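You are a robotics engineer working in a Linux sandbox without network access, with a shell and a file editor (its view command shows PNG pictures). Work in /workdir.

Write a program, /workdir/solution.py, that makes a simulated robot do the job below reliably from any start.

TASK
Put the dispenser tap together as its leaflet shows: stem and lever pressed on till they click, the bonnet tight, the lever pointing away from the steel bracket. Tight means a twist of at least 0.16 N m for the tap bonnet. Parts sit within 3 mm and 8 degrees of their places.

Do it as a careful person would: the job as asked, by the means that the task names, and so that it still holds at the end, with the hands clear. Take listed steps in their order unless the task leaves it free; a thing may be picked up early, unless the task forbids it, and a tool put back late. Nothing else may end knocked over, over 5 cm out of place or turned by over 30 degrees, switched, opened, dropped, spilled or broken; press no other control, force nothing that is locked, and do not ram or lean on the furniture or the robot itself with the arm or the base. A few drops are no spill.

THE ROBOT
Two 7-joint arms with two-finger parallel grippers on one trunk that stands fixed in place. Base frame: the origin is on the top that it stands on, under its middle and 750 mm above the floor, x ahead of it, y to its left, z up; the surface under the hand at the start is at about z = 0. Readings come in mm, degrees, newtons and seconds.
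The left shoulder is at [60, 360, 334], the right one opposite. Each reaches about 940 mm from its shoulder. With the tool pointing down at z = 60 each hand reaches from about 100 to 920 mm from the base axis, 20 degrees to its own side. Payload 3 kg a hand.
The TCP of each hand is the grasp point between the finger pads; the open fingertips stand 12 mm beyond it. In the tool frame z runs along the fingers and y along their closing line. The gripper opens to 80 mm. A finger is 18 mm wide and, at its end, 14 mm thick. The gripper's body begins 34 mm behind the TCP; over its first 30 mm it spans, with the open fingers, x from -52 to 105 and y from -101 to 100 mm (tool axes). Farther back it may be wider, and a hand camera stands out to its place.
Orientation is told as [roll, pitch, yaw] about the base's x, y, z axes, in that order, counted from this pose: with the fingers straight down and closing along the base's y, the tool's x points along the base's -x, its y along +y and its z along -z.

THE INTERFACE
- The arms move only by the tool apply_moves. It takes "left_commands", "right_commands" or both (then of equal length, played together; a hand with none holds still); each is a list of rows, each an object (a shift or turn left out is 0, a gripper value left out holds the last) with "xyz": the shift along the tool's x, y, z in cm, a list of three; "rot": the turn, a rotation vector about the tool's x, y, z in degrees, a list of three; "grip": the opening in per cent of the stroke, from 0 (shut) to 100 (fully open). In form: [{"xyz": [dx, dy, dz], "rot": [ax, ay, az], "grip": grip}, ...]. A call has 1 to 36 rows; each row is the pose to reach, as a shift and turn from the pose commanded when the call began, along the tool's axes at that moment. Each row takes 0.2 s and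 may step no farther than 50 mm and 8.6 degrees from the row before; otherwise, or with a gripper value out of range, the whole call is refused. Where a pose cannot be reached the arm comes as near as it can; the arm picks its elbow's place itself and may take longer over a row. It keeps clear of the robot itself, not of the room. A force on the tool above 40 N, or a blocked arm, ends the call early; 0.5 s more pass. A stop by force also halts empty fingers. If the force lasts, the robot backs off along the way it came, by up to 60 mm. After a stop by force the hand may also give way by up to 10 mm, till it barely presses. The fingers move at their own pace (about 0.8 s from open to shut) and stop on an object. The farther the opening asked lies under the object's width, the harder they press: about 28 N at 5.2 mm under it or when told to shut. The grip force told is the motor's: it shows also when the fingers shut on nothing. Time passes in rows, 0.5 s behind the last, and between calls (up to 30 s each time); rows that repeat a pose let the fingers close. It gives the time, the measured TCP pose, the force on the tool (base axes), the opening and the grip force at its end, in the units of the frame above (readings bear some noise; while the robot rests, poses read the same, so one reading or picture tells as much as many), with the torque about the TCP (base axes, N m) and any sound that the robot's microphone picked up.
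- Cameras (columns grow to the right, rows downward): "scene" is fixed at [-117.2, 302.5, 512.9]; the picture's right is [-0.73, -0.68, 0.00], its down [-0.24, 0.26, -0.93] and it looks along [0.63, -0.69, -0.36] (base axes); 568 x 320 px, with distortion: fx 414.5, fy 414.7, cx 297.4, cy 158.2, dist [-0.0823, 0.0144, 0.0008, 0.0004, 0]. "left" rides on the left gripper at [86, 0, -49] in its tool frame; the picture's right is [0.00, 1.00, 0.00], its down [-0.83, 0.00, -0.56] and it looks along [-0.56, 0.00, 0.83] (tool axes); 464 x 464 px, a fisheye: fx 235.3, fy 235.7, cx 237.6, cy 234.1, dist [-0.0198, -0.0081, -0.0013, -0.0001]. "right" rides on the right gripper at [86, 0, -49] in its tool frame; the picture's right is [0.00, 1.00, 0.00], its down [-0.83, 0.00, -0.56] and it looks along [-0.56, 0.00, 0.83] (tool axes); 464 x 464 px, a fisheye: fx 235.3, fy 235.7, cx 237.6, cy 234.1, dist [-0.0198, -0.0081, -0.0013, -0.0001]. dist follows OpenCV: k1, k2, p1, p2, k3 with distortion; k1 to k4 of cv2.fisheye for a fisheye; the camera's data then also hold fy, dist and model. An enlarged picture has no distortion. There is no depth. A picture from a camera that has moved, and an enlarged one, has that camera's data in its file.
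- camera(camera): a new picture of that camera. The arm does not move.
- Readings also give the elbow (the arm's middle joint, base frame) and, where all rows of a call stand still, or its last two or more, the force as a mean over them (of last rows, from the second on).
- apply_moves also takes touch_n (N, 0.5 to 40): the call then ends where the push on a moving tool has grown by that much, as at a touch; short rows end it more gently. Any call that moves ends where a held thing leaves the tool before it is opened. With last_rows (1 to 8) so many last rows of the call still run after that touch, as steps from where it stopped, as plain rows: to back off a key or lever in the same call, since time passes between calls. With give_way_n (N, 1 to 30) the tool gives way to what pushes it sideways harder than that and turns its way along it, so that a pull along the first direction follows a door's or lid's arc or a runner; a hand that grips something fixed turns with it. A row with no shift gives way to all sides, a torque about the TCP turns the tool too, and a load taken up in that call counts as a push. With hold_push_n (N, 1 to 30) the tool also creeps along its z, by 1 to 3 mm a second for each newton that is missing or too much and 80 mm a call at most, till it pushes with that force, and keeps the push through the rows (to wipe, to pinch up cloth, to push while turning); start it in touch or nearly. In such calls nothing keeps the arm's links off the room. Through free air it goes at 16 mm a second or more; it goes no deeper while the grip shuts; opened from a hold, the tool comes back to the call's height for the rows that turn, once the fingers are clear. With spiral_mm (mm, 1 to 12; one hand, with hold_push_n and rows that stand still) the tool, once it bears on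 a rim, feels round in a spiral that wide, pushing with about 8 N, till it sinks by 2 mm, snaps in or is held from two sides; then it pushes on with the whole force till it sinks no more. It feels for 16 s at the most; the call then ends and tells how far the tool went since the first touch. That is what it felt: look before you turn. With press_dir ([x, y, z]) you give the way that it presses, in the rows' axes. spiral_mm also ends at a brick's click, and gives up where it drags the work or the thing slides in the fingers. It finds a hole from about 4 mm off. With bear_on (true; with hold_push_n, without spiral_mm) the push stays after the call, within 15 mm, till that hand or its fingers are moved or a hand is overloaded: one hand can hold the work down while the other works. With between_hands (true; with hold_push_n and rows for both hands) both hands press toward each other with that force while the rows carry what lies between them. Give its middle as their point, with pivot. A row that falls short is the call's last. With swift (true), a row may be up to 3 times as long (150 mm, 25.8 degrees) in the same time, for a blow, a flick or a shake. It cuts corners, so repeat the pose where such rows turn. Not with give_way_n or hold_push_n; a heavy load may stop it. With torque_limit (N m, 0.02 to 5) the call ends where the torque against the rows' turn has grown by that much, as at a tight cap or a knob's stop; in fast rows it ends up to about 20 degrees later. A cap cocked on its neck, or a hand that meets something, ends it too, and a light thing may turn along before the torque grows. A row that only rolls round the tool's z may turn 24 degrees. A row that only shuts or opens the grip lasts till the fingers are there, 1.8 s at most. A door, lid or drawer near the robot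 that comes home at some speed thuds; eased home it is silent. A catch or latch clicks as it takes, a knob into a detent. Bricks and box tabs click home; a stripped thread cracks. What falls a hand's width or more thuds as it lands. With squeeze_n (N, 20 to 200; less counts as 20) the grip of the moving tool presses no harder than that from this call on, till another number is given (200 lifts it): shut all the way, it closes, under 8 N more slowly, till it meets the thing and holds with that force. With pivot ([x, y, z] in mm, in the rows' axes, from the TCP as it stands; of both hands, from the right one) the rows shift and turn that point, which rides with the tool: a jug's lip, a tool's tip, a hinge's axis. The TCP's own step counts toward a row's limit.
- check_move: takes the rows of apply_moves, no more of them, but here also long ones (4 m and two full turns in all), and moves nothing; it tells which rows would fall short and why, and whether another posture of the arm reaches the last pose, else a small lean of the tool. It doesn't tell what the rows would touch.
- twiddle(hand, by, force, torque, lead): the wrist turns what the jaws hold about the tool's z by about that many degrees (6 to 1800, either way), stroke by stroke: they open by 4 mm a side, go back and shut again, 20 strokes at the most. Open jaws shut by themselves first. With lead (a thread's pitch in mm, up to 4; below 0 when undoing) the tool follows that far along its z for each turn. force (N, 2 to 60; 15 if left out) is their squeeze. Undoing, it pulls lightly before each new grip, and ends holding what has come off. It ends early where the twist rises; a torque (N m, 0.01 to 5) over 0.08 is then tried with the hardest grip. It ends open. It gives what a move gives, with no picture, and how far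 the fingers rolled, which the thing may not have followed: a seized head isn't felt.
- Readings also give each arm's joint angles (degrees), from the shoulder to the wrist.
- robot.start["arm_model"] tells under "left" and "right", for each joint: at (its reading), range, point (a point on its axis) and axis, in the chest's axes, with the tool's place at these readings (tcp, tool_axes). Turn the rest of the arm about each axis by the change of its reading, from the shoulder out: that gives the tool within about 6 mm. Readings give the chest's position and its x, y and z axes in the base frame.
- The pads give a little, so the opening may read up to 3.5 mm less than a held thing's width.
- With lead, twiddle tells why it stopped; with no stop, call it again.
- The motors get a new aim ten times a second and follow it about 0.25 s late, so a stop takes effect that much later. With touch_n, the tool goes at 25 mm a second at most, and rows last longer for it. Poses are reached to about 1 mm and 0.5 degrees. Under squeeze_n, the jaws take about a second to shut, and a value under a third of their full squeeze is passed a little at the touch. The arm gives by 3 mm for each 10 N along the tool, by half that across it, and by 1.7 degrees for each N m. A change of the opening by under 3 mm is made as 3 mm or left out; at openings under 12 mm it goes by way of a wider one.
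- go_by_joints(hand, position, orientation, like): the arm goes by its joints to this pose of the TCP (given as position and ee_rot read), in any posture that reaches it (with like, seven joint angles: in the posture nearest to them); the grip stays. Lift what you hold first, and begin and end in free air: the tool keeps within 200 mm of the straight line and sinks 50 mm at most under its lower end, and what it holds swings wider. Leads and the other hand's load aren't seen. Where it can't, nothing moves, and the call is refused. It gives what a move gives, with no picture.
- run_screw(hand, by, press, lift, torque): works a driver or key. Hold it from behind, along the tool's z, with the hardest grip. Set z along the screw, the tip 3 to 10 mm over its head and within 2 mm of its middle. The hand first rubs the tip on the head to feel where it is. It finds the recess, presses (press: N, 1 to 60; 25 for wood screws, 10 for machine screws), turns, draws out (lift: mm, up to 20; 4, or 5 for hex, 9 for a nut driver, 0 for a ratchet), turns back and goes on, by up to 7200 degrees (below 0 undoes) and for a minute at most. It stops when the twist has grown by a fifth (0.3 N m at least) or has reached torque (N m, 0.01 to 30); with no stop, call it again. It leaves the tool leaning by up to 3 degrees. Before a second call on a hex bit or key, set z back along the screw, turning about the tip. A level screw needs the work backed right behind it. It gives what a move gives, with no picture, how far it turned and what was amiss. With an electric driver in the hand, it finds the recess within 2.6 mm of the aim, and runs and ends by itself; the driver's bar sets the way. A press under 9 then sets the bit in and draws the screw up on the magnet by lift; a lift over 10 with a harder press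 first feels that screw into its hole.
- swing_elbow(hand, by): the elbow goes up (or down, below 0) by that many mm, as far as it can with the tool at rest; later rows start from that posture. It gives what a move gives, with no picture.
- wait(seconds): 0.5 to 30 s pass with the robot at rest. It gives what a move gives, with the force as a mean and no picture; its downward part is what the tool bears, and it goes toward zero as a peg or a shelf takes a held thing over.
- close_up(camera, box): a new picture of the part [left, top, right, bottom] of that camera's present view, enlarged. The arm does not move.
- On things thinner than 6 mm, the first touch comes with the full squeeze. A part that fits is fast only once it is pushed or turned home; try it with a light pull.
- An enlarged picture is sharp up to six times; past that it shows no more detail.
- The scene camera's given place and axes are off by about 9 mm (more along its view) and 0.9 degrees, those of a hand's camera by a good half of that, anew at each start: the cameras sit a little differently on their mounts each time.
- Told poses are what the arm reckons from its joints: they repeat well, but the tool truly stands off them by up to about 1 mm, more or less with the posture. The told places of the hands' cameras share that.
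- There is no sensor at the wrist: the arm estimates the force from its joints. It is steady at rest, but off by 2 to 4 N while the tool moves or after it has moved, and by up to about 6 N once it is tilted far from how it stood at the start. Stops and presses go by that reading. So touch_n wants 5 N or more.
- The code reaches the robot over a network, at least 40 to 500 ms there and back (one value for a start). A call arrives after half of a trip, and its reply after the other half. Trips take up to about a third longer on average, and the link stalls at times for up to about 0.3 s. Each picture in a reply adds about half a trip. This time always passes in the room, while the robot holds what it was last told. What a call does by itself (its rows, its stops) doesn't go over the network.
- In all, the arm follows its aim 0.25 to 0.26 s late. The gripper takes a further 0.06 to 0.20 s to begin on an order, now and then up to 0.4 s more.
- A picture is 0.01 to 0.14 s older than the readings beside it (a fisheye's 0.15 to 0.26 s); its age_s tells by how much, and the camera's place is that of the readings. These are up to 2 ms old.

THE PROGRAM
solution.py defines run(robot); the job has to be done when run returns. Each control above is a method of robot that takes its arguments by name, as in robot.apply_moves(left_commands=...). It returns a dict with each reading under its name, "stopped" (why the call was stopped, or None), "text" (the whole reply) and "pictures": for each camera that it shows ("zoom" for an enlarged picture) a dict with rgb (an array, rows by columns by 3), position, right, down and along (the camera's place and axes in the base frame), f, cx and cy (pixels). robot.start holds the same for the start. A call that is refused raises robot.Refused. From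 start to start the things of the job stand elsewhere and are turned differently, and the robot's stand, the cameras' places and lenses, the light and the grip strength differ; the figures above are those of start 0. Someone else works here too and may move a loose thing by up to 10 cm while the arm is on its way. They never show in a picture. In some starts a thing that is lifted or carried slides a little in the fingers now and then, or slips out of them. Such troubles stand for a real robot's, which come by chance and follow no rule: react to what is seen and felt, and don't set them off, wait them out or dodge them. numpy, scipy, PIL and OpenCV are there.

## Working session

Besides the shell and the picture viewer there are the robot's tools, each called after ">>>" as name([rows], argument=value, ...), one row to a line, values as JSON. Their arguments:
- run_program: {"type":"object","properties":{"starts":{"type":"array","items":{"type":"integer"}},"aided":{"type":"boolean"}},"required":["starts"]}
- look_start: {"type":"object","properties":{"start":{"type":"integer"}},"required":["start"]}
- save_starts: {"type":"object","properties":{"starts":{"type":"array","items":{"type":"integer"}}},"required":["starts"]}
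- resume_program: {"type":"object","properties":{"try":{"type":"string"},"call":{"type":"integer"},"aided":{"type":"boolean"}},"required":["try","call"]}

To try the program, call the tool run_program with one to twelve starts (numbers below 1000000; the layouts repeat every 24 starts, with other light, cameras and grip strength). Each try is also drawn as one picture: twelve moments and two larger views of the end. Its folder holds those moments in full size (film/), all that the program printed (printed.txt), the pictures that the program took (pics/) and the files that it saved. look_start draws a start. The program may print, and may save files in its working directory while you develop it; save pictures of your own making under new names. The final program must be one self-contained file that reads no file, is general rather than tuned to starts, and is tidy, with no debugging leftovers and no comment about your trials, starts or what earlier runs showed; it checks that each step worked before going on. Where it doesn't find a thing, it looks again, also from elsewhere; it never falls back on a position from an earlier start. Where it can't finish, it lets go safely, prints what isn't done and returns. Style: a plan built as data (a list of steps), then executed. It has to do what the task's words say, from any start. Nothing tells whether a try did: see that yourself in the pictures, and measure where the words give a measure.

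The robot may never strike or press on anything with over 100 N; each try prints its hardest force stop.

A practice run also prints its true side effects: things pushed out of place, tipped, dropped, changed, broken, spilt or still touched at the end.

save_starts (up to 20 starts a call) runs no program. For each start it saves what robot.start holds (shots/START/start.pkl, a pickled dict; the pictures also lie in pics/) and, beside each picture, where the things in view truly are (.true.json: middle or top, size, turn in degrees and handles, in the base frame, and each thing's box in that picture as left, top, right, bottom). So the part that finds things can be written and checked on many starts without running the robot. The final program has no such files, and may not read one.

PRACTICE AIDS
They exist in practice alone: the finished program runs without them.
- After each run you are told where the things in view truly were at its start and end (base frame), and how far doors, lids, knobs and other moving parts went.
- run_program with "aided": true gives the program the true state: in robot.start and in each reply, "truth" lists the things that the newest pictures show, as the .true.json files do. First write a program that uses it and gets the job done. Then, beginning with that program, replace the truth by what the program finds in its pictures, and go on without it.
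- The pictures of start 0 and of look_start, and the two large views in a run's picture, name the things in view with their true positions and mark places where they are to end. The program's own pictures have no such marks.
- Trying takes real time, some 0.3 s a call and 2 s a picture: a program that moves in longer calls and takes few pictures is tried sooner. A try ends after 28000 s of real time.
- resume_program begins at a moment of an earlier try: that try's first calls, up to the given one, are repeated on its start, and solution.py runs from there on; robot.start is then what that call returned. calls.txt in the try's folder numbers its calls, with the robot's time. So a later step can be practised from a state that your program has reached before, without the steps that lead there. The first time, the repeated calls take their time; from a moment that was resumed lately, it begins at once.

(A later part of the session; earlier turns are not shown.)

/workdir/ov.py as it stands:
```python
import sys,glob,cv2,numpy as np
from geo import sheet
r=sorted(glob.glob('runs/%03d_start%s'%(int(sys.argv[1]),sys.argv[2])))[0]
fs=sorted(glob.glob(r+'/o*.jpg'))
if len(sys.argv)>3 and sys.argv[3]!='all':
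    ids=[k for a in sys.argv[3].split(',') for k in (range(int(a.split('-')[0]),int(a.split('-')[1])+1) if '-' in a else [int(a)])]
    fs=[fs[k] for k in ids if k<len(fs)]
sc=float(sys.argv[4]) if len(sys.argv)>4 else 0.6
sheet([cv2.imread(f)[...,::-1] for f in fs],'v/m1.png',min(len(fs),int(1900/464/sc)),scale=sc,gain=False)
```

```bash
cd /workdir && cat src/k_hand.py
```

```text
# ---------------------------------------------------------------- looking, picking and placing

# Anything may lie on the table, so the hand travels above this.
CLUTTER = Solid([box((-400, 1400), (-1400, 900), (-200, 28))])
# Where to try for a hole that was missed: along the camera's line of sight, and across it.
HOPS = ((0, 0), (1.5, 0), (-1.5, 0), (3, 0), (-3, 0), (0.8, 1.4), (-0.8, -1.4), (0.8, -1.4), (-0.8, 1.4))
TOUCH, PRESS_HELD, PRESS_ON_TOP = 4.5, 24, 28
THREAD_PITCH, STROKE, TIGHT = 1.5, 120, 0.16


class Worker:
    """The right arm with its camera, its picture of the table and what it holds."""

    def __init__(self, robot):
        self.robot, self.arm, self.world = robot, Arm(robot), World()
        self.eye = Eye(robot, self.arm)
        self.part, self.grip, self.taken_upright, self.reach = None, None, None, None
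        self.spoilt, self.doubted, self.clicked, self.maybe_in_tap = [], [], set(), set()
        self.stations, self.tap_sightings, self.chance = itertools.cycle(STATIONS), 0, np.random.default_rng(0)

    # -- getting about

    def planner(self, part):
        return Planner(self.world, part, self.arm.joints, self.spoilt)

    def held(self):
        """The pose of the part in the hand."""
        return self.arm.tool @ inverse(self.grip.tool)

    def check_hold(self):
        part, grip = self.part, self.grip
        if part is None:
            return
        low, high = (3, 80) if grip.rough else (max(grip.width - 4.5 - (part.soft or 0), 3), grip.width + 2.5)
        if self.arm.squeeze < 1 or not low < self.arm.opening < high:
            self.part = None
            raise Failed(f"the {part.name} is not in the fingers")

    def rise(self):
        """Takes the hand back up the way that it came down."""
        reach, self.reach = self.reach, None
        for _ in range(0 if reach is None else 3):
            left = reach.hover - reach.height_of(self.arm.tool)
            if left > 4:
                self.arm.move(nudged(self.arm.tool, reach.way * left), 6)

    def travel(self, joints, opening=None):
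        """Takes the arm to a posture by a way that is clear, and plans anew if it strays from that."""
        self.rise()
        self.check_hold()
        arm = self.arm
        if opening is not None:
            arm.open(opening)
        load = np.zeros((0, 3)) if self.part is None else carry(inverse(self.grip.tool), self.part.skin)
        for _ in range(6):
            for posture in route(self.world.solids() + [CLUTTER], arm.joints, joints, arm.opening, load, self.chance):
                try:
                    arm.take_posture(posture)
                finally:
                    self.check_hold()
                if posture is joints:
                    return
                if abs(arm.joints - posture).max() > 15:
                    break
        raise Failed("the arm does not keep to its way")

    def come_over(self, reach):
        """Brings the hand to where the reach begins; a reach that it cannot get to stays spoilt."""
        if reach is None:
            raise Failed("the hand has no room to work there")
        self.spoilt.append(reach.goal)
        self.travel(reach.joints, reach.opening if self.part is None else None)
        self.arm.move(reach.above(reach.hover))
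        self.reach = reach
        self.spoilt.pop()

    def let_go(self):
        self.arm.open(max(self.reach.opening, self.arm.opening + 6))
        self.part = None
        self.rise()

    def park_left_hand(self):
        reply = self.robot.wait(seconds=0.5)
        way = tool_axes(*reply["left_ee_rot"])[2] * (LEFT_PARKING[2] - reply["left_position"][2]) / 10
        self.robot.apply_moves(left_commands=[{"xyz": (way * share).tolist()} for share in np.linspace(0.125, 1, 8)])
        reply = self.robot.go_by_joints(hand="left", position=list(LEFT_PARKING), orientation=[0, 0, 0])
        if np.linalg.norm(np.subtract(reply["left_position"], LEFT_PARKING)) > 30:
            raise Failed("the left hand did not get there")

    # -- looking

    def stand_at(self, station):
        found = postures(aimed(*station))
        found = found[(abs(found[:, 0]) < 90) & (abs(found[:, 2]) < 90)]
        joints = found[abs(link_frames(found)[:, 3, 1, 3] - SHOULDER[1] - 20).argmin()]
        self.travel(joints) if self.world.fixed else self.arm.take_posture(joints)

    def pictures_from(self, station):
        self.stand_at(station)
        return self.eye.wide(), [self.eye.patch(middle, TILE_HALF) for middle in TILES]

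    def pads_view(self):
        side = self.arm.opening / 2 + 10
        return self.eye.close(carry(self.arm.tool, box((-9, 9), (-side, side), (-6, 12))), 6)

    def first_survey(self):
        """Finds the tap and, with its help, the true seat of the camera; then all else."""
        def mapped():
            for view in pads + [view for wide, tiles in pictures for view in [wide, *tiles]]:
                view.set_mount(self.eye.mount)
            return [Station(*p) for p in pictures]

        pads, pictures = [], []
        for opening in (30, 80):
            self.arm.open(opening)
            pads.append(self.pads_view())
        for station in next(self.stations):
            pictures.append(self.pictures_from(station))
            pads.append(self.pads_view())
        if self.eye.place_by_pads(pads) < 0.35:
            raise Failed("the fingers do not show as they should")
        self.eye.mount, self.world.tap = calibrate(self.eye.mount, *self.world.find_tap(mapped()), pads)
        self.world.read(mapped())

    def seek(self, part):
        """Surveys the table anew, from one set of standpoints after another, till the part's place is known."""
        for _ in STATIONS:
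            if part not in self.world.places:
                self.rise()
                self.arm.open(80)
                self.world.read([Station(*self.pictures_from(station)) for station in next(self.stations)])
        if part not in self.world.places:
            self.maybe_in_tap.add(part)
            raise Failed(f"the {part.name} is not to be seen")

    def view_of(self, points, border, but):
        view = self.eye.close(points, border)
        view.blockers += self.world.blockers(but)
        return view

    def look_closely(self, part):
        """Corrects a lying part's pose by a close picture, unless it is hidden; forgets the pose if it is not there."""
        frame = self.world.places.pop(part)
        middle, points = carry(frame, part.middle), carry(frame, part.skin)
        view = self.view_of(points, 14, part)
        if view.shows(points).mean() > 0.4:
            found, support = locate_closely(part, view, frame, self.world.levels(middle))
            if support < 0.48:
                self.world.missed[part].append(middle)
                raise Failed(f"the {part.name} is not where it was")
            frame = part.unspun(found, frame)
        self.world.places[part] = frame

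    def look_at_held(self, lifted=True):
        """Measures how the part sits in the fingers; gives how far that is from what was thought, and the picture.

        If a lifted part cannot be made out, its grip counts as a rough one, so that it is laid down and taken anew.
        """
        part, tool, before = self.part, self.arm.tool, self.held()
        points = carry(before, part.skin)
        if np.linalg.norm(before[:2, 3] - self.world.tap[:2, 3]) < 15 and before[2, 3] < part.brink + 12:
            points = np.vstack([points, carry(self.world.tap, lathe((14, 55), (14, RIM)))])
        view = self.view_of(points, 10, part)
        frame, support = fit_held(part, view, before, self.grip, lifted)
        seen = support > part.sure - 0.15
        frame = frame if seen else before
        self.grip = self.grip.like(inverse(frame) @ tool)
        view.blockers = [view.blockers[0], (part.shape, frame)]
        if lifted and not seen and self.grip.firm and self.doubted.count(part) < 2:
            self.doubted.append(part)
            self.grip.firm, self.grip.rough = False, True
            return np.inf, view
        return abs(difference(before, frame) / (1, 1, 1, 2, 2, 2)).max(), view

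    def tap_in(self, view):
        """The tap's pose as this close picture has it; the mean of all such becomes the pose to go by."""
        world = self.world
        view.blockers += [(part.shape, frame) for part, frame in world.parts()]
        frame, support = fit(TAP, [view], world.tap, springs(1, 1, 0.3, 0.02, 0.02, 0.1), [2.5, 2, 1.3, 1, 0.7, 0.5])
        if support < 0.3:
            return world.tap
        self.tap_sightings += 1
        world.tap = shifted(world.tap, (frame - world.tap)[:3, 3] / (self.tap_sightings + 0.5))
        return frame

    def look_in_tap(self, part):
        """The part's height in the tap, or None if it is not seen to sit straight there from either of two sides."""
        world, tap, views = self.world, self.world.tap, []
        world.places.pop(part, None)
        self.maybe_in_tap.add(part)
        planner = Planner(world, part, self.arm.joints, [])
        for _ in range(2):
            world.seated[part] = part.landing
            try:
                self.come_over(planner.from_above(max(part.brink, part.landing + part.top) + 4, 50)[1])
                planner.spoilt += [spun(self.reach.goal, by) for by in range(-60, 61, 15)]
                view = self.eye.close(carry(tap, lathe((16, 55), (16, 100), (16 if part.round else 42, 100))), 6)
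                view.set_mount(inverse(view.tool) @ tap @ inverse(self.tap_in(view)) @ view.camera)
            finally:
                del world.seated[part]
            view.blockers[1:] = [(BORE, tap)] + [(other.shape, frame) for other, frame in world.parts()]
            views.append(view)
            frame = fit_in_tap(part, views, tap)
            if frame is not None:
                off = difference(part.unspun(spun(tap, 180), frame), frame)
                straight = max(abs(off[:2])) < 2.5 + part.play / 2 and max(abs(off[3:])) < 6
                if straight and off[2] < part.landing + 2 + part.play:
                    world.seated[part] = off[2]
                    return off[2]
        self.maybe_in_tap.discard(part)
        if frame is not None:
            world.places[part] = frame
        return None

    # -- handling the parts

    def pick_up(self, part):
        """Comes down on the part, following it by close pictures, grips it and lifts it."""
        arm, world = self.arm, self.world
        self.seek(part)
        world.taken_from[part].append(world.places[part])
        plan = self.planner(part).best_pick(world.places[part])[1]
        if plan is None:
            del world.places[part]
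            raise Failed(f"the hand has no room round the {part.name}")
        planned, grip, reach = plan
        world.places[part], goal = planned, reach.goal
        self.come_over(reach)
        for lower in (False, True):
            if lower:
                arm.move(reach.above(22))
            self.look_closely(part)
            middle, change = carry(planned, part.middle), difference(planned, world.places[part])
            shift = carry(world.places[part], part.middle) - middle
            if np.linalg.norm(shift) > 4 or np.linalg.norm(change[3:]) > 9:
                return
            reach.goal = shifted(pivoted(goal, middle, turn(Z * change[5])), shift)
        frame = world.places.pop(part)
        self.clicked.discard(part)
        self.spoilt.append(reach.goal)
        if not arm.approach(reach.goal) and reach.height_of(arm.tool) > 2.5:
            raise Failed(f"a finger met something beside the {part.name}")
        arm.open(0 if part.soft is None else grip.width - part.soft)
        point, closing = carry(frame, grip.point), arm.tool[:3, 1]
        frame = pivoted(frame, point, swing((frame @ grip.tool)[:3, 1], closing))
        frame = shifted(frame, closing * ((arm.tool[:3, 3] - point) @ closing))
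        self.part, self.grip, self.taken_upright = part, grip.like(inverse(frame) @ arm.tool), arm.tool[2, :3]
        try:
            self.check_hold()
        except Failed:
            arm.open(reach.opening)
            raise
        self.look_at_held(lifted=False)
        self.rise()
        self.check_hold()
        self.spoilt.pop()

    def lay_down(self, plan):
        """Sets the held part down as planned or, with no plan, in a roomy place as it was taken."""
        part = self.part
        plan = plan or self.planner(part).putting_back(self.grip, self.taken_upright)[1]
        self.come_over(plan)
        self.look_at_held()
        self.arm.move(plan.above(22))
        self.check_hold()
        lowest = carry(plan.goal @ inverse(self.grip.tool), part.skin)[:, 2].min()
        self.arm.approach(shifted(plan.goal, Z * max(0.5 - lowest, -1)))
        self.check_hold()
        self.world.places[part] = settled(part, self.held())
        self.let_go()

    def bring(self, part):
        """Brings the part over the tap in a grip that lets it go in, laying it down to grip it anew where need be."""
        for _ in range(12):
            if self.part is None:
                self.pick_up(part)
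                continue
            planner = self.planner(part)
            cost, reach = planner.fitting(self.grip)
            other_cost, other = NOTHING if cost < FAIR + REGRIP else planner.setting_down(self.grip)
            if reach is None or other_cost < cost:
                self.lay_down(other)
                continue
            self.come_over(reach)
            if self.look_at_held()[0] < 2:
                return
        raise Failed(f"no good grip on the {part.name} came about")

    def correct_by_touch(self, part, sight):
        """Where a part has come down beside its hole, its height tells how far along the camera's sight it truly is.

        Gives whether its place in the fingers had to be corrected.
        """
        off = 0 if part.shelf is None else self.held()[2, 3] - part.shelf
        if abs(off) < 1.8:
            return False
        way = Z + 40 * sight * sight[2]
        self.grip = self.grip.like(inverse(shifted(self.held(), -off * way / way[2])) @ self.arm.tool)
        return True

    def feel_in(self, part):
        """Lowers the held part into the tap, trying round about if it comes down beside its hole.

        If that fails, its grip counts as a rough one.
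        """
        arm, world, hops = self.arm, self.world, list(HOPS)

        def tool_for(height, place):
            return part.unspun(pose(place + height * Z, world.in_tap(0)[:3, :3]), self.held()) @ self.grip.tool

        lift = (self.reach.goal @ inverse(self.grip.tool))[2, 3] - part.landing
        lift = min(lift + 1.5, part.fall) if lift > 0.5 else 0
        for _ in HOPS:
            along, across = hops.pop(0)
            arm.move(tool_for(part.brink + 14, world.tap[:3, 3]), 6)
            arm.move(tool_for(part.brink + 9, world.tap[:3, 3]))
            self.check_hold()
            moved, view = self.look_at_held()
            if moved > 4:
                raise Failed(f"the {part.name} has slid in the fingers")
            sight = unit(self.held()[:3, 3] - view.eye)
            ahead = unit(sight * (1, 1, 0))
            place = self.tap_in(view)[:3, 3] * (1, 1, 0) + along * ahead + across * np.cross(Z, ahead)
            arm.approach(tool_for(part.brink + 1.5, place), (0.6, 1))
            arm.sink(self.held()[2, 3] - part.landing - lift, TOUCH, 1.5)
            self.check_hold()
            if self.held()[2, 3] < part.entered:
                return
            if self.correct_by_touch(part, sight):
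                hops = list(HOPS)
            arm.move(shifted(arm.tool, Z * (part.brink + 5 - self.held()[2, 3])), 4)
        self.grip.firm, self.grip.rough = False, True
        raise Failed(f"the {part.name} does not go in")

    def press(self, part, force, depth):
        """Pushes down till the part clicks, and a little more; gives the push that was reached."""
        clicks = self.arm.clicks
        push = self.arm.sink(depth, force, 0.8)
        if self.arm.clicks > clicks:
            self.clicked.add(part)
            self.arm.move(shifted(self.arm.aim, -0.5 * Z))
        self.arm.relax()
        return push

    def put_in(self, part):
        if self.part is None and part in self.maybe_in_tap and self.look_in_tap(part) is not None:
            return
        self.bring(part)
        self.maybe_in_tap.add(part)
        clicks = self.arm.clicks
        self.feel_in(part)
        if self.arm.clicks > clicks:
            self.clicked.add(part)
        elif part.clicks:
            self.press(part, PRESS_HELD, 6)
        else:
            self.arm.relax()
        if part.clicks and part not in self.clicked:
            self.look_at_held()
            if self.held()[2, 3] > part.landing + 3 or angle(self.held()[:3, 2], Z) > 7:
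                raise Failed(f"the {part.name} does not go down into its place")
        self.let_go()
        if self.look_in_tap(part) is None:
            raise Failed(f"the {part.name} does not sit in the tap")

    def press_home(self, part):
        """Presses on top of the part with a fingertip, if it has not clicked in the grip."""
        if part in self.clicked:
            return
        if part not in self.world.seated:
            self.put_in(part)
            return self.press_home(part)
        top = part.landing + part.top
        reach = self.planner(part).from_above(top, 0, 7.5)[1]
        self.come_over(reach)
        self.arm.open(0)
        self.arm.approach(reach.above(4))
        push = self.press(part, PRESS_ON_TOP, 9)
        height = self.look_in_tap(part)
        if height is None or part not in self.clicked and (push < PRESS_ON_TOP or height > part.seat + 1):
            raise Failed(f"the {part.name} did not click")

    def roll(self, degrees, lead, **options):
        """Rolls the hand about its axis, following a thread of that pitch; gives how far it got."""
        start = self.arm.tool
        goal = spun(shifted(self.arm.aim, -Z * lead * degrees / 360), degrees)
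        self.arm.move(goal, turn_step=12 if lead else 20, **options)
        return -difference(start, self.arm.tool)[5]

    def twist(self, step):
        """Rolls on in small steps; gives the mean twist that the arm reads."""
        twists = []
        for _ in range(8):
            self.roll(step, 0)
            twists.append(self.arm.torque[2])
        return np.mean(twists[2:])

    def screw_down(self, part):
        """Turns the part, stroke by stroke, till twice in a row the fingers slip on it at a twist that counts as tight.

        What the arm reads with open fingers is taken off the twist.
        """
        arm, world = self.arm, self.world
        if part not in world.seated:
            self.put_in(part)
        height = world.seated[part]
        self.come_over(self.planner(part).turning(height + 3, 46, STROKE)[1])
        start = self.reach.goal
        arm.move(self.reach.above(20))
        if not arm.approach(start):
            raise Failed(f"a finger met something beside the {part.name}")
        stiff, idle = 0, 0.0
        for _ in range(28):
            arm.open(0)
            if abs(arm.opening - 35.5) > 2.5:
                arm.open(self.reach.opening)
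                raise Failed(f"the {part.name} is not in the fingers")
            began, turned, twist = arm.tool[:3, 3], 0, -np.inf
            while turned < STROKE - 30 and twist - idle < TIGHT:
                turned += max(self.roll(STROKE - 20 - turned, THREAD_PITCH, torque_limit=0.2), 5)
                if arm.stopped or height < part.seat + 0.5:
                    twist, turned = self.twist(3), turned + 24
            height = max(height - turned * THREAD_PITCH / 360, part.seat)
            start = pose((*(began + arm.tool[:3, 3])[:2] / 2, height + 15), start[:3, :3])
            arm.open(self.reach.opening)
            if twist > -np.inf:
                idle = self.twist(-3)
            stiff = stiff + 1 if twist - idle > TIGHT + 0.02 else 0
            if stiff == 2:
                height = self.look_in_tap(part)
                if height is None or height > part.seat + 1.1:
                    raise Failed(f"the {part.name} is stiff but not down")
                return
            arm.move(start, turn_step=20)
        self.look_in_tap(part)
        raise Failed(f"the {part.name} does not get tight")

    def withdraw(self):
        """Lays down what is still held and takes the hand up and away."""
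        if self.part is not None:
            self.lay_down(None)
        self.stand_at(STATIONS[0][0])
```

```bash
cd /workdir && python3 ov.py 61 204 5,6,7,19-24 1.0
```

```text
(no output)
```

View /workdir/v/m1.png

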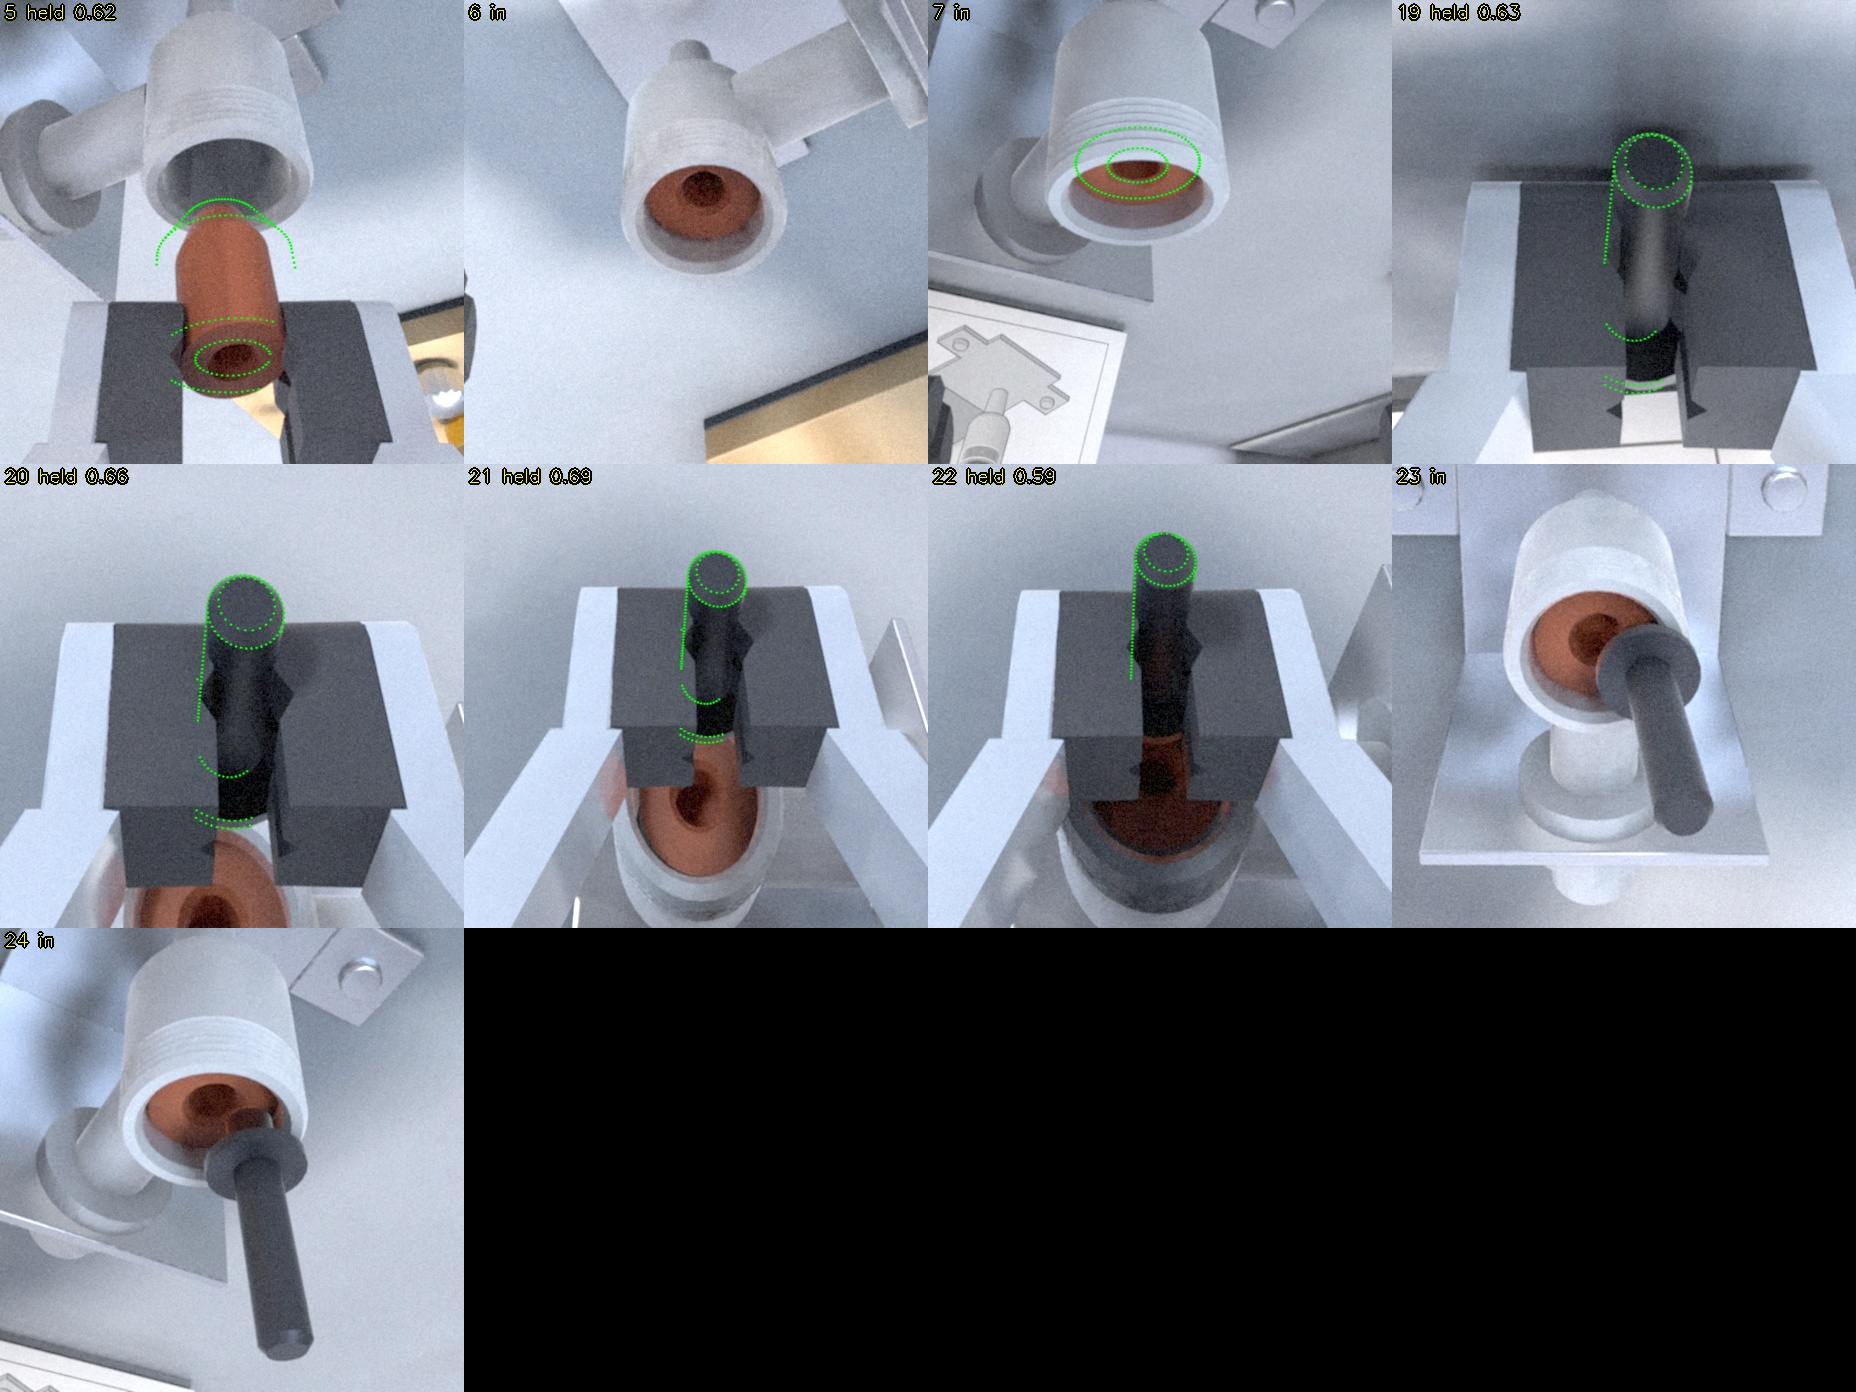

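```bash
cd /workdir && cat src/a_core.py src/b_models.py src/c_vision.py
```

```text
"""Assembles the dispenser tap: seal cup, stem, spring, bonnet, lever.

Lengths are mm, angles degrees, poses 4x4 matrices in the robot's base frame.
"""
import functools
import itertools

import cv2
import numpy as np
from scipy import ndimage
from scipy.spatial import ConvexHull
from scipy.spatial.transform import Rotation

X, Y, Z = np.eye(3)


class Failed(Exception):
    """A step did not work out."""


def first(items):
    return items[0]


def last(items):
    return items[-1]


# ---------------------------------------------------------------- geometry

def unit(v):
    v = np.asarray(v, float)
    return v / np.maximum(np.linalg.norm(v, axis=-1, keepdims=True), 1e-12)


def turn(vector):
    return Rotation.from_rotvec(np.asarray(vector, float), degrees=True).as_matrix()


def turn_of(matrix):
    return Rotation.from_matrix(matrix).as_rotvec(degrees=True)


def pose(place=(0, 0, 0), axes=np.eye(3)):
    out = np.eye(4)
    out[:3, :3], out[:3, 3] = axes, place
    return out


def inverse(frame):
    return pose(-frame[:3, :3].T @ frame[:3, 3], frame[:3, :3].T)


def carry(frame, points):
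    return np.asarray(points, float) @ frame[:3, :3].T + frame[:3, 3]


def carry_each(frames, points):
    return points @ frames[:, :3, :3].transpose(0, 2, 1) + frames[:, None, :3, 3]


def shifted(frame, by):
    return pose(frame[:3, 3] + by, frame[:3, :3])


def nudged(frame, step):
    """The pose shifted by step[:3] and turned by step[3:] about its own origin (outer axes)."""
    return pose(frame[:3, 3] + step[:3], turn(step[3:]) @ frame[:3, :3])


def pivoted(frame, point, axes):
    """The pose turned about a point."""
    return pose(point, axes) @ shifted(frame, -np.asarray(point))


def spun(frame, degrees):
    """The pose turned about its own z."""
    return frame @ pose(axes=turn(degrees * Z))


def difference(start, goal):
    """The step by which one pose is nudged into the other."""
    return np.r_[goal[:3, 3] - start[:3, 3], turn_of(goal[:3, :3] @ start[:3, :3].T)]


def angle(a, b):
    return float(np.degrees(np.arccos(np.clip(unit(a) @ unit(b), -1, 1))))


def swing(a, b):
    """The smallest turn that takes direction a to direction b."""
    axis = np.cross(a, b)
    if np.linalg.norm(axis) < 1e-9:
        axis = np.cross(a, X if abs(unit(a)[0]) < 0.9 else Y)
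    return turn(unit(axis) * angle(a, b))


def heading(yaw):
    return np.array([np.cos(np.radians(yaw)), np.sin(np.radians(yaw)), 0.0])


def yaw_of(v):
    return float(np.degrees(np.arctan2(v[1], v[0])))


def wrap(degrees):
    return (degrees + 180) % 360 - 180


def box(xs, ys, zs):
    return np.array(list(itertools.product(xs, ys, zs)), float)


def lathe(*profile, sides=40):
    """Points of a round body about z, from (radius, height) pairs."""
    a = np.arange(sides) * 2 * np.pi / sides
    return np.vstack([np.c_[r * np.cos(a), r * np.sin(a), np.full(sides, z)] for r, z in profile])


def skin(spacing, *clouds):
    """Points spread over the faces of convex solids."""
    points = []
    for cloud in clouds:
        for a, b, c in cloud[ConvexHull(cloud).simplices]:
            count = int(3 * max(np.linalg.norm(e) for e in (b - a, c - b, a - c)) / spacing) + 1
            u, v = np.array([(i, j) for i in range(count + 1) for j in range(count + 1 - i)]).T / count
            points.append(a + np.outer(u, b - a) + np.outer(v, c - a))
    corners = np.vstack(clouds)
    points = np.vstack(points)
    return np.vstack([corners, points[np.unique((points / spacing).round(), axis=0, return_index=True)[1]]])


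class Shape:
    """A union of convex solids, each given by points, with samples along its edges; the last few show only close up."""

    def __init__(self, *clouds, spacing=None, fine=0):
        self.clouds, self.coarse = [np.asarray(c, float) for c in clouds], len(clouds) - fine
        self.points = np.vstack(self.clouds)
        hulls = [ConvexHull(c) for c in self.clouds]
        self.planes = [np.unique(h.equations.round(4) + 0.0, axis=0) for h in hulls]
        if spacing:
            self._sample_edges(hulls, spacing)

    def _sample_edges(self, hulls, spacing):
        rows = []
        for index, hull in enumerate(hulls):
            for face, neighbours in enumerate(hull.neighbors):
                for k, other in enumerate(neighbours):
                    n1, n2 = hull.equations[face, :3], hull.equations[other, :3]
                    if other < face or n1 @ n2 > 0.99999:
                        continue
                    a, b = hull.points[np.delete(hull.simplices[face], k)]
                    length = np.linalg.norm(b - a)
                    count = int(np.ceil(length / spacing))
                    rows += [[*(a + (b - a) * (i + 0.5) / count), *((b - a) / length), *n1, *n2,
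                              length / count, index] for i in range(count)]
        rows = np.array(rows)
        self.at, self.along, self.n1, self.n2 = (rows[:, i:i + 3] for i in (0, 3, 6, 9))
        self.length, self.owner = rows[:, 12], rows[:, 13]
        self.sharp = (self.n1 * self.n2).sum(1) < 0.88

    def distance(self, points):
        """A lower bound on each point's distance from the shape; below zero inside."""
        return np.min([(points @ p[:, :3].T + p[:, 3]).max(-1) for p in self.planes], axis=0)

    def hides(self, eye, points, owner=None):
        """Which of the points cannot be seen from the eye."""
        hidden = np.zeros(len(points), bool)
        for index, p in enumerate(self.planes):
            start = p[:, :3] @ eye + p[:, 3] + 0.02
            slope = (points - eye) @ p[:, :3].T
            t = -start / np.where(abs(slope) < 1e-9, 1e-9, slope)
            enter = np.where(slope < 0, t, 0).max(1)
            leave = np.where(slope >= 0, t, 1).min(1)
            cut = enter < np.minimum(leave, 1)
            hidden |= cut if owner is None else cut & (owner != index)
        return hidden

    def seen(self, view, frame):
        """Points, directions and lengths of the edges that the view should show of it at that pose."""
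        eye = carry(inverse(frame), view.eye)
        front1, front2 = ((normals * (eye - self.at)).sum(1) > 0 for normals in (self.n1, self.n2))
        large = (self.owner < self.coarse) | (view.scale(frame[:3, 3]) > 4)
        shown = np.flatnonzero(((front1 != front2) | (self.sharp & front1)) & large)
        shown = shown[~self.hides(eye, self.at[shown], self.owner[shown])]
        shown = shown[view.shows(carry(frame, self.at[shown]))]
        return self.at[shown], self.along[shown], self.length[shown]


# ---------------------------------------------------------------- the things of the job

def ring(radius, height, outward=1):
    """A hole's rim, drawn as a thin disc that stands just proud of the face around it."""
    return lathe((radius, height - 0.1 * outward), (radius, height + 0.05 * outward))


def paddle():
    a = np.radians(np.arange(0, 91, 15))
    outline = np.vstack([np.c_[34 + 5.9 * np.cos(a), s * (5 + 5.9 * np.sin(a))] for s in (1, -1)] + [(6, 7), (6, -7)])
    return np.array([(x, y, z) for x, y in outline for z in (13, 17.05)])


def along_x(points, height):
    return points[:, ::-1] + Z * height


RIM = 70.6
# The tap's frame: origin on the table under the bore, x toward the bracket's upright.
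TAP = Shape(lathe((8, 37.3), (14, 43), (14, RIM)), ring(11.9, RIM), lathe((5.4, 17.6), (6.4, 37.4), sides=24),
            box((42.1, 44.9), (-29.8, 29.8), (0, 66)), box((-24.8, 44.9), (-29.8, 29.8), (0, 2.4)),
            box((-11.7, 11.7), (-51.7, 51.7), (0, 2.39)), along_x(lathe((8, 5), (8, 42.1), sides=24), 50),
            along_x(lathe((13.9, 37), (13.9, 42.1)), 50),
            *[lathe((5, 2.4), (5, 3.3), sides=20) + y * Y for y in (-42, 42)], spacing=1.5)
TAP_BULK = (lathe((8, 17), (14, 43), (14, RIM), sides=16), box((42, 45), (-30, 30), (0, 66)),
            box((0, 42), (-8, 8), (42, 58)), box((37, 64), (-14, 14), (36, 64)), box((-25, 45), (-30, 30), (0, 2.5)),
            box((-12, 12), (-52, 52), (0, 2.5)), *[lathe((6, 0), (6, 5), sides=8) + y * Y for y in (-42, 42)])
NUT = Shape(along_x(lathe((15, 45), (15, 54), sides=16), 50), along_x(lathe((9, 54), (9, 64), sides=16), 50))
# What the body hides of a part that sits in its bore.
BORE = Shape(lathe((11.9, 37), (11.9, 65.5)))
BOARD_TOP = 14.0
PEGS = [lathe((4, BOARD_TOP), (4, 26), sides=16) + (x, y, 0) for x, y in ((51.4, -40), (32.5, -13.2), (50.8, 31.3))]
BOARD = Shape(box((-82.5, 82.5), (-60, 60), (0, BOARD_TOP)), ring(10.3, BOARD_TOP) + (-54.9, 29.9, 0),
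              ring(3.7, BOARD_TOP) + (0.3, 29.9, 0), *PEGS, spacing=2.5)
# The leaflet's frame: origin in the middle of its front foot, x toward its back.
LEAFLET = Shape(np.vstack([box((0, 192), (-210, 210), [0]), box([96], (-210, 210), [265])]), spacing=6)
LEAFLET_BULK = np.vstack([box((0, 192), (-210, 210), [0]), box((94, 98), (-210, 210), [265])])

# The kit next to this one, from the near right corner of its board: that board with its parts, its leaflet, the rest.
OTHER_KIT = (box((0, 178), (0, 600), (0, 140)), box((265, 600), (115, 600), (0, 280)),
             box((-40, 600), (230, 600), (0, 280)))


class Grip:
    """A way to hold a part: the point held and the tool's pose in the part's frame, the width held and a cost.

    give: how far short of that pose the fingers may stay. twists: how far askew they may close.
    firm: whether it can put the part in. In a rough one the part may sit anyhow: it only takes it to a roomier place.
    """

    def __init__(self, point, tool, width, cost=0.0, give=3, twists=(0,), firm=True, rough=False):
        self.point, self.tool, self.width, self.cost = np.array(point, float), tool, width, cost
        self.give, self.twists, self.firm, self.rough = give, twists, firm and not rough, rough

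    def like(self, tool):
        """The same grip as it has truly come about."""
        return Grip(self.point, tool, self.width, give=self.give, firm=self.firm, rough=self.rough)


def grip_at(point, closing, pitch, depth, width, cost, aside=0, **options):
    """A grip on a point that lies depth beyond the TCP and aside of it, the hand pitched about its closing line."""
    fingers = turn(pitch * closing) @ (-Z if abs(closing[2]) < 0.5 else X)
    axes = np.c_[np.cross(closing, fingers), closing, fingers]
    cost += abs(aside) / 2 + (pitch % 15 > 0)
    return Grip(point, pose(point - axes @ (aside, 0, depth), axes), width, cost, **options)


class Part:
    """A loose part. Its frame's z is its axis, pointing up when it sits in the tap.

    Heights of its origin in the tap: seat when it is home, landing where it first comes to rest, brink where it
    is about to enter, entered once it is surely in, and shelf where it stops if it misses a narrow hole.
    fall: how far above its landing it may be let go.
    rests: which way is up, in its own frame, as it lies on a table; handiest first.
    sure: the share of its edges that fits in a good sighting. sway: how far a picture may correct its slant.
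    soft: how far under its width the fingers close, if they are not to shut hard.
    play: how far off the axis it may sit. coils: edges that show only close up. As they fit nearly anyhow,
    an unusual pose must then fit by far better.
    """

    def __init__(self, name, solids, marks, heights, fall, rests, grips, sure, round_=True, sway=2.0, soft=None,
                 clicks=False, play=0.0, coils=(), shelf=None):
        self.name, self.fall, self.grips, self.sure, self.sway, self.play = name, fall, grips, sure, sway, play
        self.seat, self.landing, self.entered, self.brink, self.shelf = *heights, shelf
        self.rests, self.round, self.soft, self.clicks = [unit(up) for up in rests], round_, soft, clicks
        self.shape, self.doubt = Shape(*solids, *marks, *coils, spacing=0.8, fine=len(coils)), 0.2 if coils else 0.08
        self.crisp = soft is None and not coils
        self.bulk = [cloud if len(cloud) % 40 else cloud[::2] for cloud in solids]
        self.skin = skin(2, *self.bulk)
        self.middle = (self.shape.points.min(0) + self.shape.points.max(0)) / 2
        self.top = self.shape.points[:, 2].max()
        self.radius = np.linalg.norm(self.shape.points - self.middle, axis=1).max()

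    def lying(self, axes, place):
        """Its pose with those axes, its middle over the place and its lowest point level with it."""
        x, y, _ = place - axes @ self.middle
        return pose((x, y, place[2] - (self.shape.points @ axes[2]).min()), axes)

    def resting(self, up, yaws, place):
        """Its poses at the place with that side up, as far as they differ."""
        yaws = yaws[:1] if self.round and abs(up[2]) > 0.99 else yaws
        return [self.lying(turn(yaw * Z) @ swing(up, Z), place) for yaw in yaws]

    def squeezed(self, axis, opening):
        """Its shape between the fingers, which close along that axis of its own; a soft part bulges across that."""
        if self.soft is None:
            return self.shape
        share = np.clip(opening / np.ptp(self.shape.points @ axis), 0.3, 1)
        stretch = share * np.outer(axis, axis) + share ** -0.15 * (np.eye(3) - np.outer(axis, axis))
        return Shape(*[self.middle + (cloud - self.middle) @ stretch for cloud in self.shape.clouds], spacing=0.8)

    def unspun(self, frame, like):
        """The same pose to this part, but turned about its axis as the other one is."""
        return pose(frame[:3, 3], swing(like[:3, 2], frame[:3, 2]) @ like[:3, :3]) if self.round else frame


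def leaning(degrees):
    return turn(-degrees * Y) @ Z


PITCHES = range(-175, 181, 5)
ASKEW = (0, -10, 10, -20, 20, -30, 30, -40, 40)


def pitch_cost(pitch):
    """Grips from above are best; from below, those that lean far, as they can turn the part over."""
    return abs(pitch) / 10 + max(abs(pitch) - 135, 0) / 3


def round_grips(height, depth, width, cost=0, give=5):
    return [grip_at(height * Z, Y, pitch, depth, width, cost + pitch_cost(pitch), aside, give=give)
            for pitch in PITCHES for aside in (0, -5, 5)]


def stem_grips():
    return [grip_at(height * Z, Y, pitch, 7.5, 7, cost + abs(abs(pitch) - 85) / 8, twists=ASKEW)
            for height, cost in ((27, 0), (31, 1.5), (36, 4)) for pitch in PITCHES]


def lever_grips():
    """By the hub, where the paddle leaves the pads ten degrees of play; or end to end, to roll it right side up."""
    places = [((0, 0, 10), heading(90 + by), 17.9, abs(by) / 6, dict(give=8, twists={0, by, 2 * by, 3 * by}))
              for by in (0, -10, 10)] + [((15.5, 0, 14), X, 48.9, 5, dict(give=5, firm=False))]
    return [grip_at(np.array(point), side * closing, pitch, 6, width, cost + pitch_cost(pitch), aside, **options)
            for point, closing, width, cost, options in places
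            for side in (1, -1) for pitch in PITCHES for aside in (0, -5, 5) if abs(pitch) < 110 or closing is X]


CUP = Part("seal cup", [lathe((5.8, 0), (9.9, 5.8), (9.9, 20))], [ring(4.8, 20)],
           heights=(46, 46, 69.3, RIM), fall=20, rests=[Z, X, -Z],
           grips=round_grips(17, 7, 19.8, give=3) + round_grips(9, 7, 19.8, 2), sure=0.65, sway=1, soft=5)
STEM = Part("stem", [lathe((2.55, 0), (3.5, 1.22), (3.5, 8.8), sides=24), lathe((7.48, 8.83), (7.48, 10.9)),
                     lathe((3.5, 10.93), (3.5, 37.8), (2.55, 39.04), sides=24)], [],
            heights=(57.2, 58, 62, RIM), shelf=66, fall=0, rests=[leaning(98.4)],
            grips=stem_grips(), sure=0.52, clicks=True)
SPRING = Part("spring", [lathe((6, 0), (6.5, 0.7), (6.5, 11.4))], [ring(5.35, 11.4), ring(5.35, 0, -1)],
              heights=(68, 68, 90, 96), fall=12, rests=[Z, X],
              grips=round_grips(7.5, 7, 13.6), sure=0.55, sway=0.2, play=1.6,
              coils=[lathe((6.4, z - 0.1), (6.55, z), (6.4, z + 0.1)) for z in (3, 5.7, 8.4)])
BONNET = Part("bonnet", [lathe((18, 0), (18, 13.1), (11.5, 20.8))], [ring(3.9, 20.8), ring(14.3, 0, -1)],
              heights=(63.3, 67.8, 73, 96), fall=3, rests=[Z, X, -Z],
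              grips=round_grips(8, 5, 36), sure=0.6)
LEVER = Part("lever", [lathe((8.95, 0), (8.95, 17.1), (8, 18.1)), paddle()], [ring(4, 0, -1)],
             heights=(84.2, 85.3, 90, 96), shelf=96, fall=2, rests=[leaning(22), Y, -Y, -Z],
             grips=lever_grips(), sure=0.6, round_=False, clicks=True)
PARTS = (CUP, STEM, SPRING, BONNET, LEVER)


# ---------------------------------------------------------------- fitting shapes to pictures

# The hand camera's nominal pose in the tool's frame: x right, y down, z along the view.
MOUNT = pose((86, 0, -49), Rotation.from_matrix([[0, -0.82645, -0.563], [1, 0, 0], [0, -0.563, 0.82645]]).as_matrix())


class View:
    """A picture of the hand's camera, with the pose of the tool and the opening of its fingers."""

    def __init__(self, picture, tool, opening, mount):
        self.picture, self.rgb, self.tool, self.opening = picture, picture["rgb"], tool, opening
        self.f, self.centre = picture["f"], np.array([picture["cx"], picture["cy"]])
        self.fisheye = picture["dist"] if picture.get("model") == "fisheye" else None
        self.blockers = [(hand_shape(opening), tool)]
        self.set_mount(mount)

    def slopes(self):
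        """How fast each colour changes along rows and along columns, in hundredths of a level to the pixel."""
        smooth = cv2.GaussianBlur(self.rgb.astype(np.float32), (0, 0), 1.2)
        return [(cv2.Sobel(smooth, cv2.CV_32F, *d) * 100 / 8).round().astype(np.int16) for d in ((1, 0), (0, 1))]

    def grain(self):
        lit = cv2.GaussianBlur(self.rgb, (0, 0), 1.2).max(2) > 3
        return max(float(np.percentile(np.linalg.norm(self.slopes[0][lit], axis=1), 40)), 15)

    def set_mount(self, mount):
        self.camera = self.tool @ mount
        self.eye = self.camera[:3, 3]

    def project(self, points):
        v = (np.asarray(points, float) - self.eye) @ self.camera[:3, :3]
        if self.fisheye is None:
            return self.centre + self.f * v[..., :2] / np.maximum(v[..., 2:], 1e-3)
        t = np.arctan2(np.linalg.norm(v[..., :2], axis=-1, keepdims=True), v[..., 2:])
        t = t * (1 + sum(k * t ** (2 * i + 2) for i, k in enumerate(self.fisheye)))
        return self.centre + self.f * t * unit(v[..., :2])

    def frames(self, points, border=4):
        pixels = self.project(points)
        inside = ((pixels > border) & (pixels < np.array(self.rgb.shape[1::-1]) - 1 - border)).all(-1)
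        return inside & ((points - self.eye) @ self.camera[:3, 2] > 0.48 * np.linalg.norm(points - self.eye, axis=-1))

    def shows(self, points):
        shown = self.frames(points)
        for shape, frame in self.blockers:
            back = inverse(frame)
            shown[shown] = ~shape.hides(carry(back, self.eye), carry(back, points[shown]))
        return shown

    def scale(self, point):
        """Pixels to the millimetre at that point."""
        return self.f / np.linalg.norm(point - self.eye)

    def trace(self, points, along):
        """Pixels and unit normals of edges that pass through the points."""
        pixels = self.project(points)
        step = (self.project(points + 0.1 * along) - pixels) * 10
        return pixels, unit(step) @ np.array([[0.0, 1], [-1, 0]]), np.linalg.norm(step, axis=-1)

    def edge_strength(self, pixels, normals, offsets, strict):
        """How strongly an edge shows across each normal at each offset, in grains; slanted ones count less."""
        tangents = normals @ np.array([[0.0, 1], [-1, 0]])
        line = pixels[:, None] + offsets[:, None] * normals[:, None]
        gx, gy = (sum(sample(slope, line + k * tangents[:, None]) for k in (-2.5, 0, 2.5)) / 3
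                  for slope in self.slopes)
        across, lengthwise = (np.linalg.norm(gx * d[:, :1, None] + gy * d[:, 1:, None], axis=-1) / self.grain
                              for d in (normals, tangents))
        return np.maximum(across - lengthwise - strict * np.maximum(lengthwise - 1, 0), 0)

    def nearest_edges(self, pixels, normals, reach, scale):
        """The offset of the likeliest edge within reach along each normal, and how clear it is (0 to 1)."""
        reach = max(reach * scale, 2)
        offsets = np.arange(-np.ceil(reach) - 1, np.ceil(reach) + 1.5)
        strength = self.edge_strength(pixels, normals, offsets, np.clip(scale / 3 - 1, 0, 2))
        before, here, after = strength[:, :-2], strength[:, 1:-1], strength[:, 2:]
        clear = clearness(here) * (here >= np.maximum(before, after))
        rank = clear * here ** 0.25 * np.exp(-0.5 * (offsets[1:-1] / reach) ** 2)
        best = np.arange(len(pixels)), rank.argmax(1)
        bend = np.maximum(2 * here[best] - before[best] - after[best], 1e-6)
        fraction = np.clip((after[best] - before[best]) / (2 * bend), -0.5, 0.5)
        return offsets[1:-1][best[1]] + fraction, clear[best]


def sample(image, pixels):
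    pixels = np.ascontiguousarray(pixels, np.float32)
    return cv2.remap(image, pixels, None, cv2.INTER_LINEAR, borderMode=cv2.BORDER_REPLICATE)


def clearness(strength):
    return np.clip((strength - 0.8) / 2.2, 0, 1)


def adjust(sightings, frames, stiffness, reaches, anchors):
    """Moves poses till the edges of models lie on those in pictures; gives them and the share that fits.

    A sighting is a view, a model and a function that gives the model's pose from the poses sought.
    stiffness holds the poses to their anchors. reaches are the distances searched in turn.
    """
    def stepped(step):
        return [nudged(frame, part) for frame, part in zip(frames, step.reshape(-1, 6))]

    support, count = 0.0, 6 * len(frames)
    for reach in reaches:
        probes = [stepped(0.01 * e) for e in np.eye(count)]
        slopes, gaps, weights, widths, total, fitting = [], [], [], [], 1e-9, 0.0
        for view, model, place in sightings:
            frame = place(*frames)
            own, along, length = model.seen(view, frame)
            if len(own) < 4:
                continue
            points = carry(frame, own)
            scale = view.scale(points.mean(0))
            pixels, normals, stretch = view.trace(points, along @ frame[:3, :3].T)
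            offset, clear = view.nearest_edges(pixels, normals, reach, scale)
            pull = ((view.project(points + 0.1 * np.eye(3)[:, None]) - pixels) * normals).sum(2).T * 10 / scale
            length = length * stretch / scale
            slopes.append(np.stack([((carry(place(*t), own) - points) * pull).sum(1) * 100 for t in probes], 1))
            gaps.append(offset / scale)
            weights.append(length * clear * min(scale, 3.5) ** 2 / 25)
            widths.append(np.full(len(points), max(0.4 * reach, 0.8 / scale)))
            total += length.sum()
            fitting += (length * clear * (abs(offset) < max(1.2, 0.3 * scale))).sum()
        support = fitting / max(total, 30 * len(sightings))
        if not slopes:
            break
        slopes, gaps, weights, widths = map(np.concatenate, (slopes, gaps, weights, widths))
        drift = np.concatenate([difference(anchor, frame) for anchor, frame in zip(anchors, frames)])
        step, damping = np.zeros(count), np.diag(np.resize([0.1] * 3 + [0.005] * 3, count))
        for _ in range(4):
            trust = 4 * weights / (1 + ((gaps - slopes @ step) / widths) ** 2)
            step = np.linalg.solve((slopes.T * trust) @ slopes + stiffness + damping,
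                                   slopes.T @ (trust * gaps) - stiffness @ drift)
        frames = stepped(step)
    return frames, support


def fit(model, views, frame, stiffness, reaches, pivot=np.zeros(3)):
    """Fits one model's pose, held at a point of its own, to the views; gives it and the share that fits."""
    start, back = frame @ pose(pivot), pose(-pivot)
    sightings = [(view, model, lambda f: f @ back) for view in views]
    frames, support = adjust(sightings, [start], stiffness, reaches, [start])
    return frames[0] @ back, support


def springs(*spreads):
    """Stiffness that lets a pose stray by about so many mm (three) and degrees (three)."""
    return np.diag(1 / np.square(spreads))


def edge_cells(view, size):
    """For eight directions, whether an edge shows in or next to each cell of that many pixels."""
    gx, gy = view.slopes
    directions = np.arange(8, dtype=np.float32) * np.pi / 8
    slopes = [np.linalg.norm(gx * np.cos(a) + gy * np.sin(a), axis=2) for a in directions]
    width = int(size) | 1
    cells = []
    for k in range(8):
        found = clearness((slopes[k] - 1.5 * slopes[(k + 4) % 8]) / view.grain)
        found = cv2.dilate(cv2.blur(found, (3, 3)), np.ones((width, width), np.uint8))
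        found = cv2.resize(found, None, fx=1 / size, fy=1 / size, interpolation=cv2.INTER_AREA)
        cells.append(np.pad(0.5 * found + 0.5 * cv2.dilate(found, np.ones((3, 3), np.uint8)), 1))
    return np.array(cells)


def search(model, views, frames, shifts, step, keep):
    """Tries each pose at each shift against the views' edges; gives the few best poses."""
    centre = np.mean([f[:3, 3] for f in frames], axis=0) + shifts.mean(0)
    sizes = [max(step * v.scale(centre), 1.0) for v in views]
    maps = [edge_cells(v, s) for v, s in zip(views, sizes)]
    best = []
    for frame in frames:
        frame, score = shifted(frame, shifts.mean(0)), np.zeros(len(shifts))
        for view, size, cells in zip(views, sizes, maps):
            points, along, length = model.seen(view, frame)
            if len(points) < 4:
                continue
            pixels, normals, stretch = view.trace(carry(frame, points), along @ frame[:3, :3].T)
            length = np.cumsum(length * stretch) / view.scale(centre)
            some = np.searchsorted(length, (np.arange(90) + 0.5) * length[-1] / 90)
            direction = np.round(np.arctan2(normals[some, 1], normals[some, 0]) * 8 / np.pi).astype(int) % 8
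            moved = view.project(frame[:3, 3] + shifts - shifts.mean(0)) - view.project(frame[:3, 3])
            at = np.clip(((pixels[some] + moved[:, None] + 0.5) / size + 1).astype(int), 0, cells.shape[1] - 1)
            score += (cells[direction, at[..., 1], at[..., 0]].mean(1) - 0.45) * length[-1]
        best.append((score.max(), shifted(frame, shifts[score.argmax()] - shifts.mean(0))))
    return [frame for _, frame in sorted(best, key=lambda b: -b[0])[:keep]]


def grid(span, step, heights=(0,)):
    side = np.arange(-span, span + step / 2, step)
    return box(side, side, heights)
```

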